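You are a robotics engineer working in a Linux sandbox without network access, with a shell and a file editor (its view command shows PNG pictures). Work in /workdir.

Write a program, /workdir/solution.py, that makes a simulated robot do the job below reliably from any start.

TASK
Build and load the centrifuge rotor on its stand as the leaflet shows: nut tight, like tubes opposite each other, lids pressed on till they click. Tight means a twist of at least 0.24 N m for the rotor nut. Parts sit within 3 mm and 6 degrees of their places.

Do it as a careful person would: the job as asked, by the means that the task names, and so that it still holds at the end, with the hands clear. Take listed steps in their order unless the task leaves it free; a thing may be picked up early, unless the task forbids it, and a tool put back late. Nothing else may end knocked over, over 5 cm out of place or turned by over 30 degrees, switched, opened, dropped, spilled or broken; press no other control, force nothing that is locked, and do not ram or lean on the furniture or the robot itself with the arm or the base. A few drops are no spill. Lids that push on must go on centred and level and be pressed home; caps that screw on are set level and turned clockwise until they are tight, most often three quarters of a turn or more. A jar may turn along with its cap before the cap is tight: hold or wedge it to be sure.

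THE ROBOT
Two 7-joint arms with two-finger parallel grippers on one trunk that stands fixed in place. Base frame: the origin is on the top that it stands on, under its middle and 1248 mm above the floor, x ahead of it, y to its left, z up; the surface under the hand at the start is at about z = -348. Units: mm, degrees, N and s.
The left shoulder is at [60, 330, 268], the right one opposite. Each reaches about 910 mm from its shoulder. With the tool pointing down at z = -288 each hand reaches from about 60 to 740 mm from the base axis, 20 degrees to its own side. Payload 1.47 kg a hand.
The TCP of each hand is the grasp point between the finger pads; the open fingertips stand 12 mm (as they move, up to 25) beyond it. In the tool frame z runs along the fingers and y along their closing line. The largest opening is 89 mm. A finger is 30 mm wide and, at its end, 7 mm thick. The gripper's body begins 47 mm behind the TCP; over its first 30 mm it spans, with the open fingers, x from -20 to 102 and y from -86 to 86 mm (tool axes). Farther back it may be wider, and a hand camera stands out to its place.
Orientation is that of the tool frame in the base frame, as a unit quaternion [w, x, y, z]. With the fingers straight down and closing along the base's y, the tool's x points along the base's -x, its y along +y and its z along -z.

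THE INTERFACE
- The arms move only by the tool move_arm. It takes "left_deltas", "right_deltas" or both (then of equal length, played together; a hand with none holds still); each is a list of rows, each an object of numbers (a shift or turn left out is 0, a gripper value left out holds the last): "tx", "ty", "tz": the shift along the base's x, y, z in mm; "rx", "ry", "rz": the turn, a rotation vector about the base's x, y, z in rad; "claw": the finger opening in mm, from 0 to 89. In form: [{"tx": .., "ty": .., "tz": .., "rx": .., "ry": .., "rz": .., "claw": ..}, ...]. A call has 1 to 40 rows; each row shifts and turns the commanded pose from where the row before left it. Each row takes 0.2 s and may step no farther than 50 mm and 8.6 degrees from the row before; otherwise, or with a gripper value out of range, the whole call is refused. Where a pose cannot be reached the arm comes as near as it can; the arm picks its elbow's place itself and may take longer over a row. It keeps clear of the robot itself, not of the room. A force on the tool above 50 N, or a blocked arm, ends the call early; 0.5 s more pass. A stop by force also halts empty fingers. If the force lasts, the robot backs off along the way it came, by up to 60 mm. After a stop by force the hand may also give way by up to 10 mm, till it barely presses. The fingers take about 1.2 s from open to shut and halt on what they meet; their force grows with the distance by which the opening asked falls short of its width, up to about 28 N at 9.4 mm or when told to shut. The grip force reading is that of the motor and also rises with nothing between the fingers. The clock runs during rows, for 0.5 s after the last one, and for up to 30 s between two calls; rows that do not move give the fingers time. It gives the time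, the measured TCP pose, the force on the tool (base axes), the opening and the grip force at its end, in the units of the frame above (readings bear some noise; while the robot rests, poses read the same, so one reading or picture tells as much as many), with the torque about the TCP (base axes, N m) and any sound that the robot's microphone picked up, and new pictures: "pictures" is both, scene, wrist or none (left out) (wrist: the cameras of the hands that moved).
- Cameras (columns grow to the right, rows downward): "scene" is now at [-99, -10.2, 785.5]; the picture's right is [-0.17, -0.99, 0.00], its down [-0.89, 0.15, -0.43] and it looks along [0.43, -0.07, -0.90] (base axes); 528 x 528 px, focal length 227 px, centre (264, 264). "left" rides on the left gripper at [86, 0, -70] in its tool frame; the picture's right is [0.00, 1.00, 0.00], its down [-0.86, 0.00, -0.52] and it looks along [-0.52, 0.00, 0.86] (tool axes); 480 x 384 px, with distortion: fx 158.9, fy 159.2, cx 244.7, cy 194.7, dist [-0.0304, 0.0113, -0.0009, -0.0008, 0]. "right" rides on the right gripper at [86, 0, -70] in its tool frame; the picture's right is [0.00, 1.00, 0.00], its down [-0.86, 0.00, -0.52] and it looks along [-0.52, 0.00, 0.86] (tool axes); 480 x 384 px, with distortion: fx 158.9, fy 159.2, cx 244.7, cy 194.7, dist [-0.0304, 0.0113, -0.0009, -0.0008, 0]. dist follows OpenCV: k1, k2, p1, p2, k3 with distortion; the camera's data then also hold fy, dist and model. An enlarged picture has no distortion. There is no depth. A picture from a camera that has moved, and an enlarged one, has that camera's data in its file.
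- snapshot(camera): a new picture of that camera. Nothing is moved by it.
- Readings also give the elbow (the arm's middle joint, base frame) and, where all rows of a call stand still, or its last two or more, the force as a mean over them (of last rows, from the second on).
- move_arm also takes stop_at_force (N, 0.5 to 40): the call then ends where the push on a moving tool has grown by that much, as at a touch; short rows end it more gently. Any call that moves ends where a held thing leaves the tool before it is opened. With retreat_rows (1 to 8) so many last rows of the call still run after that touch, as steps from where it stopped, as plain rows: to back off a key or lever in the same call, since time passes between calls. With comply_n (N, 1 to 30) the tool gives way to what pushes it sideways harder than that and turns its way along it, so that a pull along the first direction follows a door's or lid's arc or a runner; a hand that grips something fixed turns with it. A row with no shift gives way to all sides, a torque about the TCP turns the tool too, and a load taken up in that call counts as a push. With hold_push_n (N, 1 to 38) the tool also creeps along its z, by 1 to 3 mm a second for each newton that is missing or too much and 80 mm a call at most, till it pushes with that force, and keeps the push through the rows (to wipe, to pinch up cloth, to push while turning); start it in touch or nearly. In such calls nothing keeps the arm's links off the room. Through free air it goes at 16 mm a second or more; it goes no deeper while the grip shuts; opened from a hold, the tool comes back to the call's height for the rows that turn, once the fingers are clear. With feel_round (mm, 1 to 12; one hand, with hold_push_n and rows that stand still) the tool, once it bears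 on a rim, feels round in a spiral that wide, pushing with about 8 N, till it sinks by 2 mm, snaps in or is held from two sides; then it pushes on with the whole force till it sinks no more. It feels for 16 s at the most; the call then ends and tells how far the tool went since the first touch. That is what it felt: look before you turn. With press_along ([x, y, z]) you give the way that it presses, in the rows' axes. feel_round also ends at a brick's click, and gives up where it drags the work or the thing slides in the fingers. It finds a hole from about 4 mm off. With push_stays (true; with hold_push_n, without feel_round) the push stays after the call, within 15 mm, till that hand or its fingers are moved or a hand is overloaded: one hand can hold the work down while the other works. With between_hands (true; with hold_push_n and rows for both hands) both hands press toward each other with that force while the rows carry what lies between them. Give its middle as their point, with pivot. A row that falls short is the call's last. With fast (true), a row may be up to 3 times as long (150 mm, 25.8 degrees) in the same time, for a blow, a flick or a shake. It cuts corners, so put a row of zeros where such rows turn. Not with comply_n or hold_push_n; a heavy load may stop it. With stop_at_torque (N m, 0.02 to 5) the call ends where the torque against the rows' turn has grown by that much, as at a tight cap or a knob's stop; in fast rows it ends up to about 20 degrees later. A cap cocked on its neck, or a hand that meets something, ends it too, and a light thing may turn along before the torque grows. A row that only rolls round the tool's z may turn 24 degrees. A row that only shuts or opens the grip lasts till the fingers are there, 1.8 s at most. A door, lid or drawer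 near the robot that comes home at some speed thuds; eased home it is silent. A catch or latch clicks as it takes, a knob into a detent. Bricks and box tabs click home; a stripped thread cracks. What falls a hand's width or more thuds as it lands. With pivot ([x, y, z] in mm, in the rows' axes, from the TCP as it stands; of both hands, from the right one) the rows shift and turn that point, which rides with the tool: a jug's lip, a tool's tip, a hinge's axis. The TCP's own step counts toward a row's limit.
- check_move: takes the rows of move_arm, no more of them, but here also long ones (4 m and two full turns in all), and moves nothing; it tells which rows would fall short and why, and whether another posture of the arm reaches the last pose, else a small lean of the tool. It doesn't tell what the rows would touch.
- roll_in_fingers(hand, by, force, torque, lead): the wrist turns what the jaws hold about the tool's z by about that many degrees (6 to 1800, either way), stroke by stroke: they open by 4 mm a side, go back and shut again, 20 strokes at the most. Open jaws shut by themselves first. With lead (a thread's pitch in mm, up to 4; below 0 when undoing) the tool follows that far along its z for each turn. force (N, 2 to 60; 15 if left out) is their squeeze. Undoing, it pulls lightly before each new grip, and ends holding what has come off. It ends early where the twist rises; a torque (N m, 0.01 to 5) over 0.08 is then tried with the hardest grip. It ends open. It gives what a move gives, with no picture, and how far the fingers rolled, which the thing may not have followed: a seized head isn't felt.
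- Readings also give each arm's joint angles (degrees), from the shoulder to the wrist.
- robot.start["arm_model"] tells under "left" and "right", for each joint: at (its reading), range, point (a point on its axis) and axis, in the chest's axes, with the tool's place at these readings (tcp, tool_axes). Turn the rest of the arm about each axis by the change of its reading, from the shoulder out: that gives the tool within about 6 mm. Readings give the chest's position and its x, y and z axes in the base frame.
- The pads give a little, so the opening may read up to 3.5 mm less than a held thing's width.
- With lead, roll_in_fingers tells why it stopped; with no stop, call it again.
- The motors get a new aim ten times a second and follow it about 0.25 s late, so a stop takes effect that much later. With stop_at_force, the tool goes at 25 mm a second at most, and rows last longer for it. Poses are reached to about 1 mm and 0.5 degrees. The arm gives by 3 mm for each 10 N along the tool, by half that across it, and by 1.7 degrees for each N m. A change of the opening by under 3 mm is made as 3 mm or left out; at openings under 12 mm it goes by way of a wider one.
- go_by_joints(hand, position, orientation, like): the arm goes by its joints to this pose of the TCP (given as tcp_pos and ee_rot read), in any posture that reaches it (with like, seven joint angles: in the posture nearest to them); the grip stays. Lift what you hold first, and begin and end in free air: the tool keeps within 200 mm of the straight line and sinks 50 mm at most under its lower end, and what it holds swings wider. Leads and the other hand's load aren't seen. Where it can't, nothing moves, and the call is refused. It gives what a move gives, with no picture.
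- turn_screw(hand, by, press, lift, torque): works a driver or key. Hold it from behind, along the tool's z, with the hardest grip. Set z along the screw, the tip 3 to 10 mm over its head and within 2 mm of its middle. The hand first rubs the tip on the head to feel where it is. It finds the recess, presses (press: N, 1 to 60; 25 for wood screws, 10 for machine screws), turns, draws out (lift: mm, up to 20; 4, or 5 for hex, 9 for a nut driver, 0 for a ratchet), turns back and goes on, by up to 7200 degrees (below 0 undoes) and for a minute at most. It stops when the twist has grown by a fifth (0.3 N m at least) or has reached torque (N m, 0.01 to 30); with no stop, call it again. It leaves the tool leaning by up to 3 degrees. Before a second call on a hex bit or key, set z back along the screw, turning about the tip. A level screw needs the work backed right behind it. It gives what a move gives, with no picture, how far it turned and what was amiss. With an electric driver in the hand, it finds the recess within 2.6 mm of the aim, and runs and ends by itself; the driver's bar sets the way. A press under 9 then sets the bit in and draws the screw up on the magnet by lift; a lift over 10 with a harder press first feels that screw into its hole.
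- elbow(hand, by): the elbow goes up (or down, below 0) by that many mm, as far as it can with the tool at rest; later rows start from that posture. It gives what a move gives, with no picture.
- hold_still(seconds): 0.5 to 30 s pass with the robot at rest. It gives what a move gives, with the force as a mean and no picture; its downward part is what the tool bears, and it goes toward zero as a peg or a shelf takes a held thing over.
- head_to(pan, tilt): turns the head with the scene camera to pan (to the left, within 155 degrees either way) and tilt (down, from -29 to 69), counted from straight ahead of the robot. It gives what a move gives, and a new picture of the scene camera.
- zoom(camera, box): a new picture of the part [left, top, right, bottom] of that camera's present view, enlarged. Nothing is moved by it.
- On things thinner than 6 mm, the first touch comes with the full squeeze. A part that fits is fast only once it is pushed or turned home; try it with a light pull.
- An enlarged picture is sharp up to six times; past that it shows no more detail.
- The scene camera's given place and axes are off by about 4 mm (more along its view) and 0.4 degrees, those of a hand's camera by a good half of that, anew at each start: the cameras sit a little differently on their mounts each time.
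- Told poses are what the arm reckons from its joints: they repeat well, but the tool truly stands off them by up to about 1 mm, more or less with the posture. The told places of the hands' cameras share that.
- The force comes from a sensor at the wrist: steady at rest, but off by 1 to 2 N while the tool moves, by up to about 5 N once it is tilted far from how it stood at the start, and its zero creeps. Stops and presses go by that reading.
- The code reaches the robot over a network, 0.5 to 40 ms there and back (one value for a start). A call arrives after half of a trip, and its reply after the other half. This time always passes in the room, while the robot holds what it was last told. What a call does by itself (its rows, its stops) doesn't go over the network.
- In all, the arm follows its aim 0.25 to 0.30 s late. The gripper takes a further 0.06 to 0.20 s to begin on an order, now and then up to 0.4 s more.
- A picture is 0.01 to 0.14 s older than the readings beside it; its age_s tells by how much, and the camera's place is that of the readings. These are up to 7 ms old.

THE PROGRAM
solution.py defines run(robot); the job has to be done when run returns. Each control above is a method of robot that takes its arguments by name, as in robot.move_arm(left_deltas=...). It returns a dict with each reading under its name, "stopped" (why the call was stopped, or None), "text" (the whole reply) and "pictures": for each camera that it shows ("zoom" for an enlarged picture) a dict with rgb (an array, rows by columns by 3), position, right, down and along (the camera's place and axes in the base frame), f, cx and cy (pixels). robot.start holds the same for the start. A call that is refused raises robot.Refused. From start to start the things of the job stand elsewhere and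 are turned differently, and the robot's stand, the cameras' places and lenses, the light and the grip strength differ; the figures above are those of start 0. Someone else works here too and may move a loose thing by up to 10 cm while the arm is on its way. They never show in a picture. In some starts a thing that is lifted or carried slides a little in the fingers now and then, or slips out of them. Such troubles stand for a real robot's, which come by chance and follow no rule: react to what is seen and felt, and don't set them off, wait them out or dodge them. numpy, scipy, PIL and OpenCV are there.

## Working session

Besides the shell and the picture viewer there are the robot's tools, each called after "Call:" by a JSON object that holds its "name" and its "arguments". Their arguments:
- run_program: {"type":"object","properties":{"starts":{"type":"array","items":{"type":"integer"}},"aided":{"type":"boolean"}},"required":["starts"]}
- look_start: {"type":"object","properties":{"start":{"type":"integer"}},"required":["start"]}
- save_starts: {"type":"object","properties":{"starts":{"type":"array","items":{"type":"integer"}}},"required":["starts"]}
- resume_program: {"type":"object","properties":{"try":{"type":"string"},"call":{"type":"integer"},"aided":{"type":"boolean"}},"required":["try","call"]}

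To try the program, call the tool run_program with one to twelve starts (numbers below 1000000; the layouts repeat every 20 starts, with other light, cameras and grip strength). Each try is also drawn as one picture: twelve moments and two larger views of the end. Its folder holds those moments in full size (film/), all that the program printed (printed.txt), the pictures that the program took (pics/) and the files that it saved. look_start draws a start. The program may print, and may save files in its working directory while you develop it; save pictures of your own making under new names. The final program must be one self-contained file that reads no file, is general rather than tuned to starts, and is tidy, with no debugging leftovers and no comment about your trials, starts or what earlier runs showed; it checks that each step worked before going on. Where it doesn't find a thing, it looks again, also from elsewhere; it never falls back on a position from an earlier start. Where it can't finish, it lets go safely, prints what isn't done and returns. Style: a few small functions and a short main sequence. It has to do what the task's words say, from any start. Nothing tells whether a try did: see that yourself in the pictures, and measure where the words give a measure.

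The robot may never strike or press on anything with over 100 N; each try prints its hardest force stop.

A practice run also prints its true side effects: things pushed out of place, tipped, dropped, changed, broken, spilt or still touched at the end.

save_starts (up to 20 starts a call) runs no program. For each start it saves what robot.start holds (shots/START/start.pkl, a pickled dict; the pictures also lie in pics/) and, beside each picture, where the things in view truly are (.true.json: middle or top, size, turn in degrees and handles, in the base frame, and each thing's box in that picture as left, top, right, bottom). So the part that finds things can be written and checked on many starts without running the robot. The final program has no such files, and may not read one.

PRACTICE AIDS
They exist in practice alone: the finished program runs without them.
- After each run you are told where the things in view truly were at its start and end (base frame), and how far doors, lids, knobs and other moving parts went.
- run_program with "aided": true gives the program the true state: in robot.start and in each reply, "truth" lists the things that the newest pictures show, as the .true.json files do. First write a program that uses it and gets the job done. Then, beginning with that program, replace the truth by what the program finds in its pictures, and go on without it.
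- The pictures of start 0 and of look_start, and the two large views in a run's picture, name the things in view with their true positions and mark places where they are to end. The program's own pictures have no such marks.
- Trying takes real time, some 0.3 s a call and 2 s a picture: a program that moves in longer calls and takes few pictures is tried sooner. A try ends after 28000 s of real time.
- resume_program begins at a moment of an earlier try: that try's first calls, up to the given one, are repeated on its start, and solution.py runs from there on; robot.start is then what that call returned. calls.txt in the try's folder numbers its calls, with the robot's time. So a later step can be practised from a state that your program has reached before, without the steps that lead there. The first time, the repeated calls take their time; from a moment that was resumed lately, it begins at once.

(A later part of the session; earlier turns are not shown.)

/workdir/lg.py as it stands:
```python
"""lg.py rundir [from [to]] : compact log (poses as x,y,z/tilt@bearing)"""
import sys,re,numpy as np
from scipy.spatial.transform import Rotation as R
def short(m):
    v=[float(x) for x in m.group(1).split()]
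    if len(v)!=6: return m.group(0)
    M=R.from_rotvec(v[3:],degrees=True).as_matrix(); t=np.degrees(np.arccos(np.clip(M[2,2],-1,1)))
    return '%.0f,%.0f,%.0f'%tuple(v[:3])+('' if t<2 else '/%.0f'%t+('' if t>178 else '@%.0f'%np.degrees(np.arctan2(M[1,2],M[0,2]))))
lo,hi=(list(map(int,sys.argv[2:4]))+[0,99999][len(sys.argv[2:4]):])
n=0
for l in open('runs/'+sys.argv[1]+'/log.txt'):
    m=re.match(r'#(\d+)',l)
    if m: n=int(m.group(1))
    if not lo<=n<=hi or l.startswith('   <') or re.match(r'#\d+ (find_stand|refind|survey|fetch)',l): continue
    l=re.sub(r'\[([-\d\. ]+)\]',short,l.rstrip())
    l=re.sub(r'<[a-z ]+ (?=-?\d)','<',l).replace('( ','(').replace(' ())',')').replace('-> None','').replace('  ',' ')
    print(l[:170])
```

Call:
{"name": "run_program", "arguments": {"starts": [1,4,5,6,8,10,11,13,15,17,18,19], "aided": true}}

```text
start 1: the program ran to its end; ended at 671 s after 452 calls; force stops 0; side effects: none; picture: runs/018_start1/film.png
truly, at the start (base frame, mm): rotor stand middle [186.0, -1.0, 64.0], turned -83.0 degrees; rotor yoke middle [257.0, 210.0, 14.0], turned -90.0 degrees; wide bore adapter middle [237.0, -336.0, 48.0], turned -176.0 degrees; wide culture tube middle [217.0, -488.0, 58.0], turned 121.0 degrees; rotor bucket middle [111.0, 225.0, 44.0], turned -119.0 degrees; slim bore adapter middle [122.0, -228.0, 48.0], turned 61.0 degrees; slim culture tube middle [274.0, -405.0, 65.0], turned -90.0 degrees; rotor bucket middle [370.0, 365.0, 44.0], turned 170.0 degrees; wide bore adapter middle [365.0, -329.0, 48.0], turned 27.0 degrees; wide culture tube middle [297.0, -492.0, 58.0], turned 29.0 degrees; rotor bucket middle [247.0, 407.0, 44.0], turned 5.0 degrees; slim bore adapter middle [457.0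, -285.0, 48.0], turned -53.0 degrees; slim culture tube middle [386.0, -405.0, 65.0], turned -90.0 degrees; rotor nut middle [349.0, 480.0, 10.0], turned -111.0 degrees; bucket lid middle [138.0, -149.0, 27.0], turned -75.0 degrees; bucket lid middle [208.0, -243.0, 27.0], turned 111.0 degrees
truly, at the end (base frame, mm): rotor stand middle [186.0, -1.0, 64.0], turned -83.0 degrees; rotor yoke middle [186.0, -1.0, 98.0], turned -83.0 degrees; rotor bucket middle [92.0, 545.0, 24.0], turned 28.0 degrees; wide bore adapter middle [237.0, -336.0, 48.0], turned -176.0 degrees; wide culture tube middle [217.0, -488.0, 58.0], turned 121.0 degrees; rotor bucket middle [111.0, 225.0, 44.0], turned -119.0 degrees; slim bore adapter middle [122.0, -228.0, 48.0], turned 61.0 degrees; slim culture tube middle [274.0, -405.0, 65.0], turned -90.0 degrees; rotor bucket middle [258.0, 7.0, 74.0], turned 6.0 degrees; wide bore adapter middle [365.0, -329.0, 48.0], turned 27.0 degrees; wide culture tube middle [297.0, -492.0, 58.0], turned 29.0 degrees; rotor bucket middle [115.0, -11.0, 74.0], turned 6.0 degrees; slim bore adapter middle [457.0, -285.0, 48.0], turned -53.0 degrees; slim culture tube middle [386.0, -405.0, 65.0], turned -90.0 degrees; rotor nut middle [186.0, -1.0, 122.0], turned 113.0 degrees; bucket lid middle [138.0, -149.0, 27.0], turned -75.0 degrees
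Not finished: the bucket could not be put in its place. Still to be put on the rotor: bucket, bucket, slim adapter, slim adapter, wide adapter, wide adapter, slim tube, slim tube, wide tube, wide tube, lid, lid, lid, lid.
calls 384 real 909 cpu 83

start 4: the program ran to its end; ended at 1195 s after 807 calls; force stops 0; side effects: none; picture: runs/018_start4/film.png
truly, at the start (base frame, mm): rotor stand middle [381.0, 48.0, -284.0], turned 89.0 degrees; rotor yoke middle [388.0, -161.0, -334.0], turned 90.0 degrees; rotor bucket middle [558.0, -171.0, -304.0], turned -95.0 degrees; wide bore adapter middle [418.0, 542.0, -300.0], turned -20.0 degrees; wide culture tube middle [532.0, 285.0, -290.0], turned 177.0 degrees; rotor bucket middle [569.0, -361.0, -304.0], turned 177.0 degrees; slim bore adapter middle [530.0, 435.0, -300.0], turned 8.0 degrees; slim culture tube middle [376.0, 452.0, -283.0], turned 96.0 degrees; wide bore adapter middle [436.0, 209.0, -300.0], turned -3.0 degrees; wide culture tube middle [329.0, 343.0, -290.0], turned 121.0 degrees; rotor bucket middle [334.0, -416.0, -304.0], turned -170.0 degrees; slim culture tube middle [264.0, 439.0, -283.0], turned 96.0 degrees; rotor nut middle [354.0, -289.0, -338.0], turned 130.0 degrees; bucket lid middle [322.0, 212.0, -321.0], turned -53.0 degrees; bucket lid middle [562.0, -40.0, -321.0], turned 27.0 degrees; bucket lid middle [301.0, 540.0, -321.0], turned 110.0 degrees
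truly, at the end (base frame, mm): rotor stand middle [381.0, 48.0, -284.0], turned 89.0 degrees; rotor yoke middle [381.0, 48.0, -250.0], turned 179.0 degrees; rotor bucket middle [383.0, 120.0, -274.0], turned -91.0 degrees; wide bore adapter middle [453.0, 46.0, -266.0], turned -95.0 degrees; wide culture tube middle [310.0, 49.0, -252.0], turned 127.0 degrees; rotor bucket middle [310.0, 48.0, -274.0], turned 179.0 degrees; slim bore adapter middle [383.0, 120.0, -266.0], turned -23.0 degrees; slim culture tube middle [383.0, 120.0, -250.0], turned 49.0 degrees; rotor bucket middle [453.0, 47.0, -274.0], turned 179.0 degrees; wide bore adapter middle [310.0, 49.0, -266.0], turned -34.0 degrees; wide culture tube middle [453.0, 46.0, -252.0], turned 76.0 degrees; rotor bucket middle [381.0, -24.0, -274.0], turned -91.0 degrees; slim bore adapter middle [381.0, -23.0, -266.0], turned -54.0 degrees; slim culture tube middle [380.0, -23.0, -250.0], turned -41.0 degrees; rotor nut middle [381.0, 48.0, -226.0], turned 121.0 degrees; bucket lid middle [383.0, 120.0, -210.0], turned -70.0 degrees
calls 805 real 1686 cpu 90

start 5: the program ran to its end; ended at 2337 s after 1566 calls; force stops 0; side effects: none; picture: runs/018_start5/film.png
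truly, at the start (base frame, mm): rotor stand middle [384.0, 34.0, -284.0], turned 90.0 degrees; rotor yoke middle [385.0, -160.0, -334.0], turned 86.0 degrees; rotor bucket middle [447.0, -427.0, -304.0], turned -41.0 degrees; wide bore adapter middle [485.0, 541.0, -300.0], turned 176.0 degrees; wide culture tube middle [294.0, 524.0, -290.0], turned -24.0 degrees; rotor bucket middle [211.0, -230.0, -304.0], turned 3.0 degrees; slim bore adapter middle [585.0, 428.0, -300.0], turned 129.0 degrees; slim culture tube middle [376.0, 455.0, -283.0], turned 90.0 degrees; rotor bucket middle [272.0, -445.0, -304.0], turned -18.0 degrees; wide bore adapter middle [356.0, 237.0, -300.0], turned -84.0 degrees; wide culture tube middle [566.0, 538.0, -290.0], turned -126.0 degrees; rotor bucket middle [319.0, -329.0, -304.0], turned -95.0 degrees; slim bore adapter middle [485.0, 365.0, -300.0], turned -5.0 degrees; slim culture tube middle [264.0, 455.0, -283.0], turned 90.0 degrees; rotor nut middle [529.0, -185.0, -338.0], turned -112.0 degrees; bucket lid middle [600.0, -79.0, -321.0], turned -86.0 degrees
truly, at the end (base frame, mm): rotor stand middle [384.0, 34.0, -284.0], turned 90.0 degrees; rotor yoke middle [384.0, 35.0, -250.0], turned 91.0 degrees; rotor bucket middle [313.0, 35.0, -274.0], turned 1.0 degrees; wide bore adapter middle [384.0, 108.0, -266.0], turned 116.0 degrees; wide culture tube middle [384.0, 108.0, -252.0], turned -114.0 degrees; rotor bucket middle [386.0, -37.0, -274.0], turned -89.0 degrees; slim bore adapter middle [456.0, 33.0, -266.0], turned 67.0 degrees; slim culture tube middle [312.0, 36.0, -250.0], turned 15.0 degrees; rotor bucket middle [384.0, 107.0, -274.0], turned -89.0 degrees; wide bore adapter middle [387.0, -37.0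, -266.0], turned -119.0 degrees; wide culture tube middle [386.0, -37.0, -251.0], turned 159.0 degrees; rotor bucket middle [456.0, 33.0, -274.0], turned 0.0 degrees; slim bore adapter middle [313.0, 35.0, -266.0], turned -63.0 degrees; slim culture tube middle [455.0, 33.0, -249.0], turned -45.0 degrees; rotor nut middle [384.0, 34.0, -226.0], turned -74.0 degrees; bucket lid middle [386.0, -37.0, -209.0], turned -25.0 degrees
calls 1566 real 3137 cpu 469

start 6: the program ran to its end; ended at 1204 s after 808 calls; force stops 0; side effects: none; picture: runs/018_start6/film.png
truly, at the start (base frame, mm): rotor stand middle [514.0, 63.0, -284.0], turned 91.0 degrees; rotor yoke middle [382.0, -134.0, -334.0], turned 92.0 degrees; rotor bucket middle [607.0, -95.0, -304.0], turned 83.0 degrees; wide culture tube middle [480.0, 358.0, -290.0], turned 138.0 degrees; rotor bucket middle [388.0, -384.0, -304.0], turned 163.0 degrees; slim bore adapter middle [633.0, 408.0, -300.0], turned -170.0 degrees; slim culture tube middle [376.0, 455.0, -283.0], turned 90.0 degrees; rotor bucket middle [521.0, -309.0, -304.0], turned 119.0 degrees; wide bore adapter middle [244.0, 382.0, -300.0], turned -71.0 degrees; wide culture tube middle [507.0, 465.0, -290.0], turned 127.0 degrees; slim bore adapter middle [360.0, 162.0, -300.0], turned 48.0 degrees; rotor nut middle [553.0, -410.0, -338.0], turned -136.0 degrees; bucket lid middle [460.0, 266.0, -321.0], turned 165.0 degrees; bucket lid middle [669.0, 177.0, -321.0], turned -14.0 degrees; bucket lid middle [357.0, 249.0, -321.0], turned 103.0 degrees
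truly, at the end (base frame, mm): rotor stand middle [514.0, 63.0, -284.0], turned 91.0 degrees; rotor yoke middle [514.0, 64.0, -250.0], turned 90.0 degrees; rotor bucket middle [586.0, 65.0, -274.0], turned -180.0 degrees; wide bore adapter middle [517.0, -9.0, -266.0], turned -29.0 degrees; wide culture tube middle [515.0, 134.0, -252.0], turned 108.0 degrees; rotor bucket middle [516.0, 135.0, -274.0], turned 90.0 degrees; slim bore adapter middle [442.0, 63.0, -266.0], turned 146.0 degrees; slim culture tube middle [585.0, 64.0, -250.0], turned 75.0 degrees; rotor bucket middle [442.0, 63.0, -274.0], turned -180.0 degrees; wide bore adapter middle [516.0, 135.0, -266.0], turned -176.0 degrees; wide culture tube middle [517.0, -9.0, -252.0], turned 68.0 degrees; rotor bucket middle [517.0, -9.0, -274.0], turned 90.0 degrees; slim bore adapter middle [586.0, 64.0, -266.0], turned 31.0 degrees; slim culture tube middle [442.0, 64.0, -250.0], turned -31.0 degrees; rotor nut middle [514.0, 63.0, -226.0], turned -65.0 degrees; bucket lid middle [586.0, 65.0, -209.0], turned 151.0 degrees
calls 805 real 1744 cpu 88

start 8: the program ran to its end; ended at 1199 s after 816 calls; force stops 0; side effects: none; picture: runs/018_start8/film.png
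truly, at the start (base frame, mm): rotor stand middle [467.0, 49.0, -284.0], turned -3.0 degrees; rotor yoke middle [392.0, -148.0, -334.0], turned 90.0 degrees; rotor bucket middle [505.0, -293.0, -304.0], turned 88.0 degrees; wide bore adapter middle [423.0, 378.0, -300.0], turned -179.0 degrees; wide culture tube middle [417.0, 320.0, -290.0], turned -99.0 degrees; rotor bucket middle [259.0, -444.0, -304.0], turned -125.0 degrees; slim bore adapter middle [515.0, 278.0, -300.0], turned 86.0 degrees; slim culture tube middle [370.0, 464.0, -283.0], turned 89.0 degrees; rotor bucket middle [415.0, -327.0, -304.0], turned -27.0 degrees; wide bore adapter middle [356.0, 542.0, -300.0], turned -140.0 degrees; wide culture tube middle [231.0, 335.0, -290.0], turned -99.0 degrees; rotor bucket middle [315.0, -330.0, -304.0], turned 171.0 degrees; slim bore adapter middle [336.0, 217.0, -300.0], turned 166.0 degrees; slim culture tube middle [258.0, 466.0, -283.0], turned 89.0 degrees; bucket lid middle [421.0, 233.0, -321.0], turned -3.0 degrees; bucket lid middle [584.0, 413.0, -321.0], turned 92.0 degrees
truly, at the end (base frame, mm): rotor stand middle [467.0, 49.0, -284.0], turned -3.0 degrees; rotor yoke middle [467.0, 49.0, -250.0], turned 87.0 degrees; rotor bucket middle [539.0, 48.0, -274.0], turned 177.0 degrees; wide bore adapter middle [465.0, -23.0, -266.0], turned 103.0 degrees; wide culture tube middle [473.0, 120.0, -251.0], turned -132.0 degrees; rotor bucket middle [464.0, -23.0, -274.0], turned -93.0 degrees; slim bore adapter middle [396.0, 53.0, -266.0], turned 54.0 degrees; slim culture tube middle [538.0, 48.0, -250.0], turned 26.0 degrees; rotor bucket middle [395.0, 52.0, -274.0], turned -3.0 degrees; wide bore adapter middle [473.0, 120.0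, -266.0], turned 142.0 degrees; wide culture tube middle [464.0, -23.0, -251.0], turned -118.0 degrees; rotor bucket middle [473.0, 121.0, -274.0], turned 87.0 degrees; slim bore adapter middle [538.0, 48.0, -266.0], turned 148.0 degrees; slim culture tube middle [395.0, 53.0, -249.0], turned -47.0 degrees; rotor nut middle [467.0, 49.0, -226.0], turned -100.0 degrees; bucket lid middle [395.0, 52.0, -209.0], turned -35.0 degrees
calls 816 real 1702 cpu 106

start 10: the program ran to its end; ended at 1295 s after 879 calls; force stops 0; side effects: none; picture: runs/018_start10/film.png
truly, at the start (base frame, mm): rotor stand middle [390.0, -62.0, -284.0], turned 84.0 degrees; rotor yoke middle [393.0, -260.0, -334.0], turned 90.0 degrees; rotor bucket middle [305.0, -391.0, -304.0], turned -86.0 degrees; wide bore adapter middle [328.0, 189.0, -300.0], turned 74.0 degrees; wide culture tube middle [429.0, 292.0, -290.0], turned -158.0 degrees; rotor bucket middle [511.0, -539.0, -304.0], turned 136.0 degrees; slim bore adapter middle [417.0, 190.0, -300.0], turned 123.0 degrees; slim culture tube middle [376.0, 355.0, -283.0], turned 90.0 degrees; rotor bucket middle [437.0, -414.0, -304.0], turned 171.0 degrees; wide bore adapter middle [420.0, 115.0, -300.0], turned -147.0 degrees; wide culture tube middle [254.0, 277.0, -290.0], turned 93.0 degrees; slim bore adapter middle [366.0, 287.0, -300.0], turned -76.0 degrees; slim culture tube middle [264.0, 355.0, -283.0], turned 90.0 degrees; rotor nut middle [572.0, -323.0, -338.0], turned -54.0 degrees; bucket lid middle [565.0, 217.0, -321.0], turned -33.0 degrees; bucket lid middle [630.0, 8.0, -321.0], turned 2.0 degrees
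truly, at the end (base frame, mm): rotor stand middle [390.0, -62.0, -284.0], turned 84.0 degrees; rotor yoke middle [390.0, -62.0, -250.0], turned 84.0 degrees; rotor bucket middle [319.0, -54.0, -274.0], turned -6.0 degrees; wide bore adapter middle [398.0, 9.0, -266.0], turned 54.0 degrees; wide culture tube middle [399.0, 9.0, -252.0], turned 141.0 degrees; rotor bucket middle [462.0, -70.0, -274.0], turned -6.0 degrees; slim bore adapter middle [461.0, -70.0, -266.0], turned 101.0 degrees; slim culture tube middle [461.0, -70.0, -250.0], turned 24.0 degrees; rotor bucket middle [398.0, 9.0, -274.0], turned -96.0 degrees; wide bore adapter middle [383.0, -133.0, -266.0], turned 176.0 degrees; wide culture tube middle [383.0, -133.0, -251.0], turned 71.0 degrees; rotor bucket middle [382.0, -134.0, -274.0], turned 84.0 degrees; slim bore adapter middle [319.0, -54.0, -266.0], turned -142.0 degrees; slim culture tube middle [318.0, -54.0, -249.0], turned -51.0 degrees; rotor nut middle [390.0, -62.0, -226.0], turned -8.0 degrees; bucket lid middle [462.0, -70.0, -209.0], turned -68.0 degrees
calls 878 real 1825 cpu 114

start 11: the program ran to its end; ended at 1138 s after 773 calls; force stops 0; side effects: none; picture: runs/018_start11/film.png
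truly, at the start (base frame, mm): rotor stand middle [389.0, -61.0, -284.0], turned 87.0 degrees; rotor yoke middle [391.0, -270.0, -334.0], turned 98.0 degrees; rotor bucket middle [599.0, -268.0, -304.0], turned -58.0 degrees; wide bore adapter middle [641.0, 367.0, -300.0], turned -117.0 degrees; wide culture tube middle [362.0, 428.0, -290.0], turned -133.0 degrees; rotor bucket middle [413.0, -433.0, -304.0], turned 120.0 degrees; slim bore adapter middle [438.0, 175.0, -300.0], turned -153.0 degrees; slim culture tube middle [376.0, 355.0, -283.0], turned 90.0 degrees; rotor bucket middle [248.0, -440.0, -304.0], turned 96.0 degrees; wide bore adapter middle [278.0, 432.0, -300.0], turned 143.0 degrees; wide culture tube middle [336.0, 123.0, -290.0], turned 177.0 degrees; rotor bucket middle [203.0, -332.0, -304.0], turned 76.0 degrees; slim bore adapter middle [575.0, 292.0, -300.0], turned -47.0 degrees; slim culture tube middle [264.0, 355.0, -283.0], turned 90.0 degrees; rotor nut middle [555.0, -515.0, -338.0], turned 155.0 degrees; bucket lid middle [552.0, -52.0, -321.0], turned -148.0 degrees
truly, at the end (base frame, mm): rotor stand middle [389.0, -61.0, -284.0], turned 87.0 degrees; rotor yoke middle [389.0, -62.0, -250.0], turned 87.0 degrees; rotor bucket middle [318.0, -59.0, -274.0], turned -3.0 degrees; wide bore adapter middle [393.0, 10.0, -266.0], turned -164.0 degrees; wide culture tube middle [386.0, -133.0, -251.0], turned 150.0 degrees; rotor bucket middle [461.0, -65.0, -274.0], turned -3.0 degrees; slim bore adapter middle [461.0, -65.0, -266.0], turned 176.0 degrees; slim culture tube middle [460.0, -65.0, -250.0], turned 43.0 degrees; rotor bucket middle [392.0, 10.0, -274.0], turned 87.0 degrees; wide bore adapter middle [386.0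, -133.0, -266.0], turned 3.0 degrees; wide culture tube middle [392.0, 10.0, -252.0], turned 163.0 degrees; rotor bucket middle [387.0, -134.0, -274.0], turned 87.0 degrees; slim bore adapter middle [317.0, -59.0, -266.0], turned -109.0 degrees; slim culture tube middle [317.0, -59.0, -249.0], turned -50.0 degrees; rotor nut middle [389.0, -61.0, -226.0], turned -125.0 degrees; bucket lid middle [392.0, 10.0, -209.0], turned -165.0 degrees
calls 772 real 1610 cpu 85

start 13: the program ran to its end; ended at 1323 s after 910 calls; force stops 0; side effects: none; picture: runs/018_start13/film.png
truly, at the start (base frame, mm): rotor stand middle [398.0, -57.0, -284.0], turned 92.0 degrees; rotor yoke middle [393.0, -260.0, -334.0], turned 90.0 degrees; rotor bucket middle [254.0, -417.0, -304.0], turned -32.0 degrees; wide bore adapter middle [316.0, 290.0, -300.0], turned 63.0 degrees; wide culture tube middle [456.0, 335.0, -290.0], turned -174.0 degrees; rotor bucket middle [588.0, -73.0, -304.0], turned 170.0 degrees; slim bore adapter middle [589.0, 13.0, -300.0], turned 108.0 degrees; slim culture tube middle [375.0, 372.0, -283.0], turned 92.0 degrees; rotor bucket middle [500.0, -530.0, -304.0], turned 97.0 degrees; wide bore adapter middle [590.0, 128.0, -300.0], turned -130.0 degrees; wide culture tube middle [546.0, 404.0, -290.0], turned 37.0 degrees; rotor bucket middle [347.0, -455.0, -304.0], turned 157.0 degrees; slim bore adapter middle [357.0, 440.0, -300.0], turned 167.0 degrees; slim culture tube middle [263.0, 368.0, -283.0], turned 92.0 degrees; rotor nut middle [596.0, -212.0, -338.0], turned -166.0 degrees; bucket lid middle [474.0, 81.0, -321.0], turned 83.0 degrees
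truly, at the end (base frame, mm): rotor stand middle [398.0, -57.0, -284.0], turned 92.0 degrees; rotor yoke middle [398.0, -58.0, -250.0], turned 92.0 degrees; rotor bucket middle [397.0, 15.0, -274.0], turned 92.0 degrees; wide bore adapter middle [397.0, 15.0, -266.0], turned 122.0 degrees; wide culture tube middle [396.0, 15.0, -252.0], turned 144.0 degrees; rotor bucket middle [326.0, -63.0, -274.0], turned -178.0 degrees; slim bore adapter middle [326.0, -63.0, -266.0], turned 123.0 degrees; slim culture tube middle [326.0, -64.0, -250.0], turned 49.0 degrees; rotor bucket middle [400.0, -130.0, -274.0], turned 92.0 degrees; wide bore adapter middle [400.0, -129.0, -266.0], turned -172.0 degrees; wide culture tube middle [400.0, -129.0, -252.0], turned -35.0 degrees; rotor bucket middle [470.0, -56.0, -274.0], turned -178.0 degrees; slim bore adapter middle [470.0, -56.0, -266.0], turned 81.0 degrees; slim culture tube middle [470.0, -56.0, -249.0], turned -36.0 degrees; rotor nut middle [398.0, -57.0, -226.0], turned -152.0 degrees; bucket lid middle [470.0, -56.0, -209.0], turned 55.0 degrees
calls 910 real 1884 cpu 97

start 15: the program ran to its end; ended at 1246 s after 842 calls; force stops 0; side effects: none; picture: runs/018_start15/film.png
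truly, at the start (base frame, mm): rotor stand middle [382.0, 31.0, -284.0], turned 94.0 degrees; rotor yoke middle [384.0, -174.0, -334.0], turned 178.0 degrees; rotor bucket middle [603.0, -339.0, -304.0], turned 115.0 degrees; wide bore adapter middle [366.0, 218.0, -300.0], turned 124.0 degrees; wide culture tube middle [433.0, 175.0, -290.0], turned -144.0 degrees; rotor bucket middle [669.0, -128.0, -304.0], turned 74.0 degrees; slim bore adapter middle [621.0, 442.0, -300.0], turned -177.0 degrees; slim culture tube middle [367.0, 444.0, -283.0], turned 93.0 degrees; rotor bucket middle [248.0, -366.0, -304.0], turned 16.0 degrees; wide bore adapter middle [201.0, 539.0, -300.0], turned -49.0 degrees; wide culture tube middle [638.0, 347.0, -290.0], turned -56.0 degrees; slim bore adapter middle [549.0, 451.0, -300.0], turned 26.0 degrees; slim culture tube middle [255.0, 439.0, -283.0], turned 93.0 degrees; rotor nut middle [441.0, -412.0, -338.0], turned 150.0 degrees; bucket lid middle [373.0, 323.0, -321.0], turned -41.0 degrees; bucket lid middle [540.0, 168.0, -321.0], turned -30.0 degrees
truly, at the end (base frame, mm): rotor stand middle [382.0, 31.0, -284.0], turned 94.0 degrees; rotor yoke middle [382.0, 31.0, -250.0], turned -176.0 degrees; rotor bucket middle [310.0, 26.0, -274.0], turned -176.0 degrees; wide bore adapter middle [311.0, 26.0, -266.0], turned 98.0 degrees; wide culture tube middle [311.0, 26.0, -252.0], turned -170.0 degrees; rotor bucket middle [378.0, 103.0, -274.0], turned 94.0 degrees; slim bore adapter middle [385.0, -40.0, -266.0], turned 112.0 degrees; slim culture tube middle [379.0, 103.0, -250.0], turned 37.0 degrees; rotor bucket middle [454.0, 36.0, -274.0], turned -176.0 degrees; wide bore adapter middle [453.0, 35.0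, -266.0], turned -179.0 degrees; wide culture tube middle [453.0, 36.0, -251.0], turned -112.0 degrees; rotor bucket middle [385.0, -41.0, -274.0], turned -86.0 degrees; slim bore adapter middle [379.0, 102.0, -266.0], turned -29.0 degrees; slim culture tube middle [384.0, -40.0, -250.0], turned -53.0 degrees; rotor nut middle [382.0, 31.0, -226.0], turned -153.0 degrees; bucket lid middle [385.0, -41.0, -209.0], turned -97.0 degrees
calls 842 real 1838 cpu 119

start 17: the program ran to its end; ended at 1307 s after 925 calls; force stops 0; side effects: none; picture: runs/018_start17/film.png
truly, at the start (base frame, mm): rotor stand middle [388.0, -34.0, -284.0], turned 86.0 degrees; rotor yoke middle [553.0, -537.0, -334.0], turned -111.0 degrees; rotor bucket middle [585.0, -282.0, -304.0], turned -110.0 degrees; wide bore adapter middle [546.0, -10.0, -300.0], turned -150.0 degrees; wide culture tube middle [566.0, 419.0, -290.0], turned 149.0 degrees; rotor bucket middle [284.0, -574.0, -304.0], turned -169.0 degrees; slim bore adapter middle [467.0, 254.0, -300.0], turned 79.0 degrees; slim culture tube middle [376.0, 347.0, -283.0], turned 89.0 degrees; rotor bucket middle [343.0, -209.0, -304.0], turned 173.0 degrees; wide bore adapter middle [649.0, 257.0, -300.0], turned -97.0 degrees; wide culture tube middle [494.0, 177.0, -290.0], turned -67.0 degrees; rotor bucket middle [464.0, -240.0, -304.0], turned 121.0 degrees; slim bore adapter middle [317.0, 274.0, -300.0], turned -88.0 degrees; slim culture tube middle [264.0, 348.0, -283.0], turned 89.0 degrees; rotor nut middle [364.0, -347.0, -338.0], turned 140.0 degrees; bucket lid middle [406.0, 100.0, -321.0], turned 86.0 degrees
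truly, at the end (base frame, mm): rotor stand middle [388.0, -34.0, -284.0], turned 87.0 degrees; rotor yoke middle [388.0, -34.0, -250.0], turned -3.0 degrees; rotor bucket middle [391.0, 37.0, -274.0], turned -93.0 degrees; wide bore adapter middle [460.0, -39.0, -266.0], turned -167.0 degrees; wide culture tube middle [317.0, -31.0, -252.0], turned 53.0 degrees; rotor bucket middle [316.0, -31.0, -274.0], turned -3.0 degrees; slim bore adapter middle [390.0, 38.0, -266.0], turned 46.0 degrees; slim culture tube middle [383.0, -106.0, -250.0], turned 26.0 degrees; rotor bucket middle [460.0, -39.0, -274.0], turned 177.0 degrees; wide bore adapter middle [316.0, -31.0, -266.0], turned -144.0 degrees; wide culture tube middle [460.0, -39.0, -252.0], turned -70.0 degrees; rotor bucket middle [384.0, -106.0, -274.0], turned 87.0 degrees; slim bore adapter middle [383.0, -106.0, -266.0], turned -122.0 degrees; slim culture tube middle [390.0, 38.0, -250.0], turned 149.0 degrees; rotor nut middle [388.0, -34.0, -226.0], turned 168.0 degrees; bucket lid middle [316.0, -31.0, -210.0], turned 65.0 degrees
calls 924 real 1876 cpu 108

start 18: the program ran to its end; ended at 1552 s after 1061 calls; force stops 0; side effects: none; picture: runs/018_start18/film.png
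truly, at the start (base frame, mm): rotor stand middle [377.0, 59.0, -284.0], turned 175.0 degrees; rotor yoke middle [452.0, -177.0, -334.0], turned -110.0 degrees; rotor bucket middle [563.0, -335.0, -304.0], turned 103.0 degrees; wide bore adapter middle [556.0, 497.0, -300.0], turned -101.0 degrees; wide culture tube middle [325.0, 220.0, -290.0], turned 148.0 degrees; rotor bucket middle [255.0, -209.0, -304.0], turned -93.0 degrees; slim bore adapter middle [380.0, 305.0, -300.0], turned -86.0 degrees; slim culture tube middle [378.0, 424.0, -283.0], turned 81.0 degrees; rotor bucket middle [296.0, -323.0, -304.0], turned -7.0 degrees; wide bore adapter middle [385.0, 508.0, -300.0], turned -83.0 degrees; wide culture tube middle [315.0, 535.0, -290.0], turned 83.0 degrees; slim bore adapter middle [450.0, 345.0, -300.0], turned 64.0 degrees; rotor nut middle [475.0, -376.0, -338.0], turned 138.0 degrees; bucket lid middle [617.0, 202.0, -321.0], turned -168.0 degrees; bucket lid middle [539.0, 10.0, -321.0], turned 100.0 degrees; bucket lid middle [404.0, 220.0, -321.0], turned 68.0 degrees
truly, at the end (base frame, mm): rotor stand middle [377.0, 59.0, -284.0], turned 175.0 degrees; rotor yoke middle [377.0, 59.0, -250.0], turned -95.0 degrees; rotor bucket middle [305.0, 65.0, -274.0], turned 175.0 degrees; wide bore adapter middle [383.0, 130.0, -266.0], turned -154.0 degrees; wide culture tube middle [371.0, -13.0, -252.0], turned 126.0 degrees; rotor bucket middle [449.0, 54.0, -274.0], turned -5.0 degrees; slim bore adapter middle [448.0, 54.0, -266.0], turned -107.0 degrees; slim culture tube middle [306.0, 66.0, -249.0], turned 14.0 degrees; rotor bucket middle [371.0, -13.0, -274.0], turned 85.0 degrees; wide bore adapter middle [371.0, -13.0, -266.0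], turned 152.0 degrees; wide culture tube middle [383.0, 130.0, -251.0], turned 17.0 degrees; rotor bucket middle [384.0, 130.0, -274.0], turned -95.0 degrees; slim bore adapter middle [306.0, 65.0, -266.0], turned 14.0 degrees; slim culture tube middle [448.0, 54.0, -249.0], turned -45.0 degrees; rotor nut middle [377.0, 59.0, -226.0], turned -160.0 degrees; bucket lid middle [384.0, 130.0, -209.0], turned 171.0 degrees
calls 1061 real 2198 cpu 249

start 19: the program ran to its end; ended at 1156 s after 806 calls; force stops 0; side effects: none; picture: runs/018_start19/film.png
truly, at the start (base frame, mm): rotor stand middle [520.0, 108.0, -284.0], turned -4.0 degrees; rotor yoke middle [601.0, -125.0, -334.0], turned 85.0 degrees; rotor bucket middle [406.0, -89.0, -304.0], turned -98.0 degrees; wide bore adapter middle [492.0, 379.0, -300.0], turned 6.0 degrees; wide culture tube middle [498.0, 243.0, -290.0], turned -110.0 degrees; rotor bucket middle [395.0, -181.0, -304.0], turned -61.0 degrees; slim bore adapter middle [672.0, 246.0, -300.0], turned -111.0 degrees; slim culture tube middle [430.0, 505.0, -283.0], turned 99.0 degrees; rotor bucket middle [458.0, -378.0, -304.0], turned 159.0 degrees; wide bore adapter middle [263.0, 392.0, -300.0], turned -71.0 degrees; wide culture tube middle [515.0, 589.0, -290.0], turned -48.0 degrees; rotor bucket middle [631.0, -347.0, -304.0], turned 71.0 degrees; slim bore adapter middle [561.0, 380.0, -300.0], turned -159.0 degrees; slim culture tube middle [320.0, 488.0, -283.0], turned 99.0 degrees; rotor nut middle [301.0, -214.0, -338.0], turned -160.0 degrees; bucket lid middle [511.0, 312.0, -321.0], turned 179.0 degrees
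truly, at the end (base frame, mm): rotor stand middle [520.0, 108.0, -284.0], turned -4.0 degrees; rotor yoke middle [520.0, 108.0, -250.0], turned 86.0 degrees; rotor bucket middle [517.0, 36.0, -274.0], turned -94.0 degrees; wide bore adapter middle [448.0, 113.0, -266.0], turned -30.0 degrees; wide culture tube middle [448.0, 113.0, -251.0], turned -115.0 degrees; rotor bucket middle [525.0, 180.0, -274.0], turned 86.0 degrees; slim bore adapter middle [517.0, 36.0, -266.0], turned -132.0 degrees; slim culture tube middle [524.0, 180.0, -249.0], turned 63.0 degrees; rotor bucket middle [592.0, 102.0, -274.0], turned 176.0 degrees; wide bore adapter middle [591.0, 102.0, -266.0], turned 164.0 degrees; wide culture tube middle [591.0, 102.0, -252.0], turned -97.0 degrees; rotor bucket middle [448.0, 113.0, -274.0], turned 176.0 degrees; slim bore adapter middle [524.0, 180.0, -266.0], turned 167.0 degrees; slim culture tube middle [517.0, 37.0, -249.0], turned -26.0 degrees; rotor nut middle [520.0, 108.0, -226.0], turned -96.0 degrees; bucket lid middle [525.0, 180.0, -209.0], turned 159.0 degrees
calls 805 real 1661 cpu 84
```

```bash
cd /workdir; for s in 1 4 5 6 8 10 11 13 15 17 18 19; do echo "--- $s snaps $(grep -c snap runs/018_start$s/log.txt) press $(grep -c press_home runs/018_start$s/log.txt)"; grep -E '!!|left the tool|thud|refused' runs/018_start$s/log.txt | grep -v refused | cut -c1-150; done; ls runs/018_start4; cat runs/018_start4/printed.txt
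```

```text
--- 1 snaps 0 press 0
#315 !! the bucket is not where it was
#323 !! the left arm finds no way to [161. 467.  97.]
#335   move_arm: stopped in row 8 (left hand): the held thing left the tool; the commanded pose is now the measured one
#335 !! the bucket slipped out of the fingers
#347 !! the right arm finds no way to [112. 224.  98.]
#350 !! the right arm finds no way to [112. 224.  96.]
#357 !! the right arm finds no way to [112. 224. 100.]
#358 !! the right arm finds no way to [112. 224. 100.]
#359 !! the right arm finds no way to [112. 224. 100.]
#363 !! the right arm finds no way to [112. 224.  96.]
#367 !! the right arm finds no way to [112. 224. 100.]
#368 !! the right arm finds no way to [112. 224.  98.]
#374 !! the right arm finds no way to [112. 224.  96.]
#379 !! the right arm finds no way to [112. 224.  96.]
#380 !! the right arm finds no way to [112. 224.  98.]
--- 4 snaps 4 press 0
#175 !! the nut is not where it was
#289 !! the bucket is turned
#724   move_arm: stopped in row 1 (left hand): the held thing left the tool; the commanded pose is now the measured one
#724 !! the left hand was stopped: stopped in row 1 (left hand): the held thing left the tool; the commanded pose is now the measured one
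--- 5 snaps 4 press 0
#291   go_by_joints: heard: thud | stopped (right hand): the held thing left the tool; the commanded pose is now the measured one
#291 !! the bucket slipped out of the fingers
#304 !! the bucket is not where it was
#315 !! the bucket is not where it was
#457 !! the left arm finds no way to [  84.  409. -132.]
#475 !! the right arm finds no way to [  90.    3. -132.]
#506 !! the left arm finds no way to [ 113.  438. -132.]
#688 !! the left arm finds no way to [  89.  448. -132.]
#688 !! the left arm finds no way to [  23.  466. -152.]
#829   go_by_joints: heard: thud | stopped (right hand): the held thing left the tool; the commanded pose is now the measured one
#829 !! the bucket slipped out of the fingers
#872 !! the right arm finds no way to [ 100. -663. -132.]
#937 !! the right arm finds no way to [ 105. -658. -152.]
#999   move_arm: stopped in row 13 (right hand): the held thing left the tool; the commanded pose is now the measured one
#999 !! the bucket slipped out of the fingers
--- 6 snaps 4 press 0
#177 !! the nut is not where it was
#674   move_arm: stopped in row 1 (left hand): the held thing left the tool; the commanded pose is now the measured one
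#674 !! the left hand was stopped: stopped in row 1 (left hand): the held thing left the tool; the commanded pose is now the measured one
#757 !! something is in the way of the fingers at the lid
--- 8 snaps 4 press 0
#341 !! the bucket is turned
--- 10 snaps 4 press 0
#144 !! the yoke is not where it was
#457   move_arm: stopped in row 8 (left hand): the held thing left the tool; the commanded pose is now the measured one
#457 !! the wide adapter slipped out of the fingers
--- 11 snaps 4 press 0
#178 !! the nut is not where it was
--- 13 snaps 4 press 0
#454   move_arm: stopped in row 8 (left hand): the held thing left the tool; the commanded pose is now the measured one
#454 !! the wide adapter slipped out of the fingers
#489 !! something is in the way of the fingers at the wide adapter
#508 !! something is in the way of the fingers at the wide adapter
#525 !! something is in the way of the fingers at the wide adapter
#801   move_arm: stopped in row 1 (left hand): the held thing left the tool; the commanded pose is now the measured one
#801 !! the left hand was stopped: stopped in row 1 (left hand): the held thing left the tool; the commanded pose is now the measured one
--- 15 snaps 4 press 0
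#261   move_arm: stopped in row 5 (right hand): the held thing left the tool; the commanded pose is now the measured one
#261 !! the bucket slipped out of the fingers
#482   move_arm: stopped in row 7 (right hand): the held thing left the tool; the commanded pose is now the measured one
#482 !! the wide adapter slipped out of the fingers
#735   move_arm: stopped in row 1 (left hand): the held thing left the tool; the commanded pose is now the measured one
#735 !! the left hand was stopped: stopped in row 1 (left hand): the held thing left the tool; the commanded pose is now the measured one
--- 17 snaps 4 press 0
#226 !! the bucket is not where it was
#587   go_by_joints: heard: thud, thud | stopped (left hand): the held thing left the tool; the commanded pose is now the measured one
#587 !! the wide tube slipped out of the fingers
#678   move_arm: stopped in row 8 (left hand): the held thing left the tool; the commanded pose is now the measured one
#678 !! the wide tube slipped out of the fingers
#806   move_arm: stopped in row 1 (left hand): the held thing left the tool; the commanded pose is now the measured one
#806 !! the left hand was stopped: stopped in row 1 (left hand): the held thing left the tool; the commanded pose is now the measured one
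--- 18 snaps 4 press 0
#270 !! the bucket is not where it was
#336 !! the right arm finds no way to [ 119.  -55. -133.]
#346 !! the right arm finds no way to [ 119.  -40. -133.]
#486 !! the right arm finds no way to [  88.    2. -133.]
--- 19 snaps 4 press 0
#183 !! the yoke doesn't go in
#765   move_arm: stopped in row 1 (left hand): the held thing left the tool; the commanded pose is now the measured one
#765 !! the left hand was stopped: stopped in row 1 (left hand): the held thing left the tool; the commanded pose is now the measured one
calls.txt
film
film.png
log.txt
pics
printed.txt
rec.pkl
solution.py
state.txt
state0.pkl
state1.pkl
state10.pkl
state11.pkl
state12.pkl
state13.pkl
state14.pkl
state15.pkl
state16.pkl
state17.pkl
state2.pkl
state3.pkl
state4.pkl
state5.pkl
state6.pkl
state7.pkl
state8.pkl
state9.pkl
calls 805 real 1686 cpu 90
```

```bash
cd /workdir && python3 lg.py 018_start4 700 745; awk '$1>=716 && $1<=730' runs/018_start4/state.txt | cut -c1-140; python3 lg.py 018_start6 660 690;  awk '$1>=666 && $1<=678' runs/018_start6/state.txt | cut -c1-140
```

```text
#703 look_at_held (left) <-0,0,50/180 r0.54>
#704 measure (left [bucket] (5 5 0.70)) -> <379,-26,-320 r0.65> nominal 379,-26,-320
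#708 lower_into_seat (left [lid] 379,-26,-238) -> short -0.9
#714 measure (left [lid] (4 4 9)) -> <380,-27,-236 r0.57> nominal 379,-26,-238
#722 reach_over ([lid] 53 16) -> (left 3.64)
#723  move_arm: heard: snap
#724  move_arm: stopped in row 1 (left hand): the held thing left the tool; the commanded pose is now the measured one
#724 !! the left hand was stopped: stopped in row 1 (left hand): the held thing left the tool; the commanded pose is now the measured one
#726 measure (left [lid] (4 4 9)) -> <381,-26,-237 r0.57> nominal 380,-27,-238
== step 16 lid at call 726
#739 approach (left <564,-39,-349 r0.50> 0,0,50/180) -> <562,-42,-349 r0.56>
716 go_by_joints reach_over 1080.9 [379.5, -27.1, -38.8] 88.8 0.1 [-0.6, 0.3, 0.2] [386.6, -500.4, 30.2] 88.8 0.1 [1.0, 0.2, 0.8]
717 go_by_joints reach_over 1081.7 [380.2, -26.9, -38.5] 88.8 0.1 [-0.8, 0.3, 0.3] [386.6, -500.3, 30.2] 88.8 0.1 [1.0, 0.2, 0.7]
718 go_by_joints reach_over 1082.8 [379.9, -27.2, -81.6] 88.8 0.1 [-0.8, 0.2, 0.1] [386.6, -500.3, 30.2] 88.8 0.1 [1.0, 0.2, 0.7]
719 go_by_joints reach_over 1083.7 [380.1, -26.9, -125.4] 88.8 0.1 [-0.7, 0.4, 0.0] [386.6, -500.3, 30.3] 88.8 0.1 [1.0, 0.1, 0.8]
720 move_arm reach_over 1084.5 [379.8, -26.7, -125.4] 88.8 0.0 [-0.7, 0.4, 0.2] [386.6, -500.3, 30.2] 88.8 0.1 [1.0, 0.2, 0.8]
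721 move_arm reach_over 1086.7 [379.8, -26.7, -125.4] 15.9 0.0 [-0.7, 0.4, 0.1] [386.6, -500.3, 30.2] 88.8 0.1 [1.0, 0.2, 0.8]
722 move_arm reach_over 1088.9 [381.0, -26.5, -156.5] 15.9 0.1 [-1.1, 0.5, 1.0] [386.6, -500.3, 30.2] 88.8 0.1 [0.9, 0.1, 0.8]
723 move_arm press_home 1094.2 [385.3, -30.9, -158.2] 11.1 4.8 [-5.9, 7.0, 38.7] [386.6, -500.3, 30.4] 88.8 0.1 [0.9, 0.2, 0.8]
724 move_arm press_home 1094.9 [380.6, -26.7, -145.6] 15.9 0.0 [-0.8, 0.4, 0.3] [386.6, -500.3, 30.2] 88.8 0.1 [1.0, 0.2, 0.8]
725 move_arm  1096.9 [380.8, -27.0, -145.3] 88.8 0.0 [-0.9, 0.4, 0.3] [386.6, -500.3, 30.2] 88.8 0.0 [1.0, 0.2, 0.8]
726 zoom measure None None None None None None None None None
727 move_arm fetch 1099.7 [380.8, -27.0, -145.3] 66.9 0.1 [-0.8, 0.4, 0.2] [386.6, -500.3, 30.2] 88.8 0.2 [1.0, 0.2, 0.9]
728 go_by_joints approach 1100.7 [381.1, -27.4, -91.6] 66.9 0.1 [-0.5, 0.4, 0.1] [386.6, -500.3, 30.2] 88.8 0.1 [1.0, 0.3, 0.7]
729 go_by_joints approach 1101.6 [380.9, -26.4, -38.5] 66.9 0.1 [-0.8, 0.3, 0.2] [386.6, -500.3, 30.2] 88.8 0.1 [0.9, 0.2, 0.9]
730 go_by_joints approach 1102.8 [479.0, -41.0, -40.1] 66.9 0.1 [-0.6, 0.5, 0.3] [386.6, -500.3, 30.2] 88.8 0.0 [0.9, 0.3, 0.8]
#664 measure (left [lid] (4 4 9)) -> <587,65,-235 r0.55> nominal 587,65,-237
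#672 reach_over ([lid] 53 16) -> (left 2.30)
#673  move_arm: heard: snap
#674  move_arm: stopped in row 1 (left hand): the held thing left the tool; the commanded pose is now the measured one
#674 !! the left hand was stopped: stopped in row 1 (left hand): the held thing left the tool; the commanded pose is now the measured one
#676 measure (left [lid] (4 4 9)) -> <586,65,-236 r0.57> nominal 587,65,-237
== step 15 lid at call 676
#689 approach (left <358,251,-348 r0.59> 0,0,50/180) -> <357,250,-348 r0.63>
666 go_by_joints reach_over 1028.0 [589.5, 63.8, -37.7] 88.9 0.2 [0.8, -0.1, -0.5] [384.3, -501.1, 31.3] 88.9 0.1 [0.0, 0.2, 0.8]
667 go_by_joints reach_over 1028.8 [586.2, 65.2, -38.0] 88.9 0.1 [0.7, 0.1, -0.3] [384.4, -501.0, 31.3] 88.9 0.1 [0.0, 0.3, 0.8]
668 go_by_joints reach_over 1029.7 [586.3, 64.6, -80.6] 88.9 0.1 [0.0, 0.4, -0.5] [384.4, -501.0, 31.3] 88.9 0.0 [0.0, 0.2, 0.9]
669 go_by_joints reach_over 1030.6 [586.8, 64.4, -123.4] 88.9 0.1 [0.3, 0.3, -0.6] [384.3, -501.0, 31.3] 88.9 0.1 [-0.1, 0.3, 0.8]
670 move_arm reach_over 1031.4 [586.0, 64.8, -123.9] 88.9 0.1 [0.5, 0.2, -0.2] [384.4, -501.0, 31.3] 88.9 0.0 [0.0, 0.3, 0.8]
671 move_arm reach_over 1033.4 [585.9, 64.8, -124.1] 15.8 0.0 [0.5, 0.5, -0.1] [384.3, -501.0, 31.3] 88.9 0.0 [-0.1, 0.3, 0.9]
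672 move_arm reach_over 1035.6 [587.3, 64.6, -156.4] 15.8 0.0 [0.4, 0.2, 0.0] [384.3, -501.0, 31.3] 88.9 0.1 [0.0, 0.3, 0.9]
673 move_arm press_home 1040.2 [604.9, 59.2, -158.3] 15.5 5.6 [3.3, 1.7, 37.8] [384.4, -501.0, 31.6] 88.9 0.0 [0.0, 0.3, 0.7]
674 move_arm press_home 1041.0 [586.5, 65.7, -157.4] 16.6 0.1 [0.5, 0.3, -0.3] [384.4, -501.0, 31.3] 88.9 0.0 [0.1, 0.4, 0.8]
675 move_arm  1043.0 [586.9, 65.5, -157.1] 88.9 0.0 [0.5, 0.4, -0.2] [384.3, -501.0, 31.3] 88.9 0.1 [0.1, 0.3, 0.8]
676 zoom measure None None None None None None None None None
677 move_arm fetch 1046.5 [586.9, 65.6, -157.1] 67.0 0.2 [0.5, 0.3, -0.2] [384.3, -501.0, 31.3] 88.9 0.0 [0.2, 0.3, 0.9]
678 go_by_joints approach 1047.4 [586.3, 65.7, -97.7] 67.0 0.1 [0.4, 0.4, -0.2] [384.4, -501.0, 31.3] 88.9 0.1 [0.2, 0.4, 0.8]
```

```bash
cd /workdir && python3 lg.py 018_start19 160 215; python3 lg.py 018_start6 745 790; python3 lg.py 018_start18 255 600 | head -90
```

```text
#165 look_at_held (right) <-0,1,20/180 r0.55>
#166 measure (right [stand] (5 5 0.70)) -> <522,107,-348 r0.71> nominal 522,107,-348
#170 lower_into_seat (right [yoke] 522,107,-264) -> short 18.8
#178 look_at_held (right) <-1,0,20/180 r0.56>
#179 measure (right [stand] (5 5 0.70)) -> <522,108,-348 r0.71> nominal 522,107,-348
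#183 lower_into_seat (right [yoke] 522,108,-264) -> short 17.4
#183 !! the yoke doesn't go in
#192 look_at_held (right) <-0,1,19/179 r0.59>
#196 put_down (right 602,-126,-349) 
#210 approach (right <602,-126,-349 r1.00> 0,0,20/180) -> <601,-126,-349 r0.63>
#757 !! something is in the way of the fingers at the lid
#775 approach (left <214,314,-348 r0.55> 0,0,52/170@-150) -> <214,314,-348 r0.56>
#780 refused go_by_joints it found no way there; nothing moved
#782 refused go_by_joints it found no way there; nothing moved
#789 look_at_held (left) <9,-0,51/170@180 r0.55>
#790 measure (left [bucket] (5 5 0.70)) -> <517,-8,-319 r0.68> nominal 515,-8,-319
#258 measure (right [bucket] (4 4 6)) -> <305,65,-319 r0.59> nominal 305,64,-320
== step 3 bucket at call 258
#270 !! the bucket is not where it was
#287 approach (left <254,-210,-349 r0.64> 0,0,97/180) -> <255,-208,-350 r0.59>
#297 look_at_held (left) <-1,0,97/180 r0.65>
#298 measure (left [yoke] (5 5 0.70)) -> <377,60,-265 r0.52> nominal 377,59,-265
#302 lower_into_seat (left [bucket] 448,53,-319) -> short 0.3
#306 measure (left [bucket] (4 4 6)) -> <449,53,-319 r0.59> nominal 448,53,-319
== step 4 bucket at call 306
#317 suspects ( bucket) -> (<243,-47,-349 r0.30> <219,-56,-261/180 r0.23> <270,135,-349 r0.22> <304,224,-325/90@-100 r0.22>)
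#329 examine (<243,-47,-349 r0.30>) ()
#336 !! the right arm finds no way to [ 119. -55. -133.]
#336 examine (<219,-56,-261/180 r0.23>) ()
#341 suspects ( bucket) -> (<219,-41,-261/180 r0.28> <267,-52,-349 r0.25> <388,189,-261/180 r0.22> <244,-59,-349 r0.18>)
#346 !! the right arm finds no way to [ 119. -40. -133.]
#346 examine (<219,-41,-261/180 r0.28>) ()
#360 examine (<267,-52,-349 r0.25>) ()
#369 suspects ( bucket) -> (<278,4,-349 r0.32> <242,21,-261/180 r0.22> <429,142,-325/90@-170 r0.20> <267,155,-349 r0.19> <288,97,-325/90@80 r0.19> <378,395,-325/90@170 r0
#382 examine (<278,4,-349 r0.32>) ()
#396 examine (<242,21,-261/180 r0.22>) ()
#405 suspects ( bucket) -> (<769,-37,-325/90@-90 r0.20> <767,-90,-325/90@90 r0.19> <787,-331,-261/180 r0.19> <423,-41,-325/90@40 r0.13>)
#420 examine (<769,-37,-325/90@-90 r0.20>) ()
#434 examine (<767,-90,-325/90@90 r0.19>) ()
#443 suspects ( bucket) -> (<409,329,-261/180 r0.31> <452,408,-261/180 r0.23> <445,145,-325/90@-50 r0.21> <461,-10,-325/90@60 r0.17>)
#455 examine (<409,329,-261/180 r0.31>) (<379,304,-349 r0.58> <449,343,-349 r0.52>)
#470 examine (<452,408,-261/180 r0.23>) (<449,343,-349 r0.52>)
#479 suspects ( bucket) -> (<187,1,-349 r0.33> <232,-55,-349 r0.31> <464,133,-261/180 r0.15> <-13,-246,-325/90@-150 r0.12>)
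#486 !! the right arm finds no way to [ 88.  2. -133.]
#486 examine (<187,1,-349 r0.33>) ()
#500 examine (<232,-55,-349 r0.31>) ()
#510 suspects ( bucket) -> (<459,-46,-261/180 r0.44> <254,416,-325/90@-10 r0.27> <150,454,-261/180 r0.27> <231,155,-349 r0.25>)
#526 examine (<459,-46,-261/180 r0.44>) ()
#541 examine (<254,416,-325/90@-10 r0.27>) (<267,442,-344 r0.46>)
#549 suspects ( bucket) -> (<286,-388,-349 r0.68> <238,-420,-261/180 r0.30> <277,-438,-349 r0.14> <338,-393,-325/90@-140 r0.12>)
#562 examine (<286,-388,-349 r0.68>) (<285,-388,-350 r0.64>)
#575 approach (right <285,-388,-350 r0.64> 0,0,97/180) -> <286,-387,-349 r0.62>
#585 look_at_held (right) <-3,1,96/179 r0.58>
#586 measure (right [yoke] (5 5 0.70)) -> <376,58,-266 r0.48> nominal 376,58,-265
#590 lower_into_seat (right [bucket] 370,-13,-320) -> short 0.6
#594 measure (right [bucket] (4 4 6)) -> <371,-14,-319 r0.59> nominal 370,-13,-320
== step 5 bucket at call 594
```

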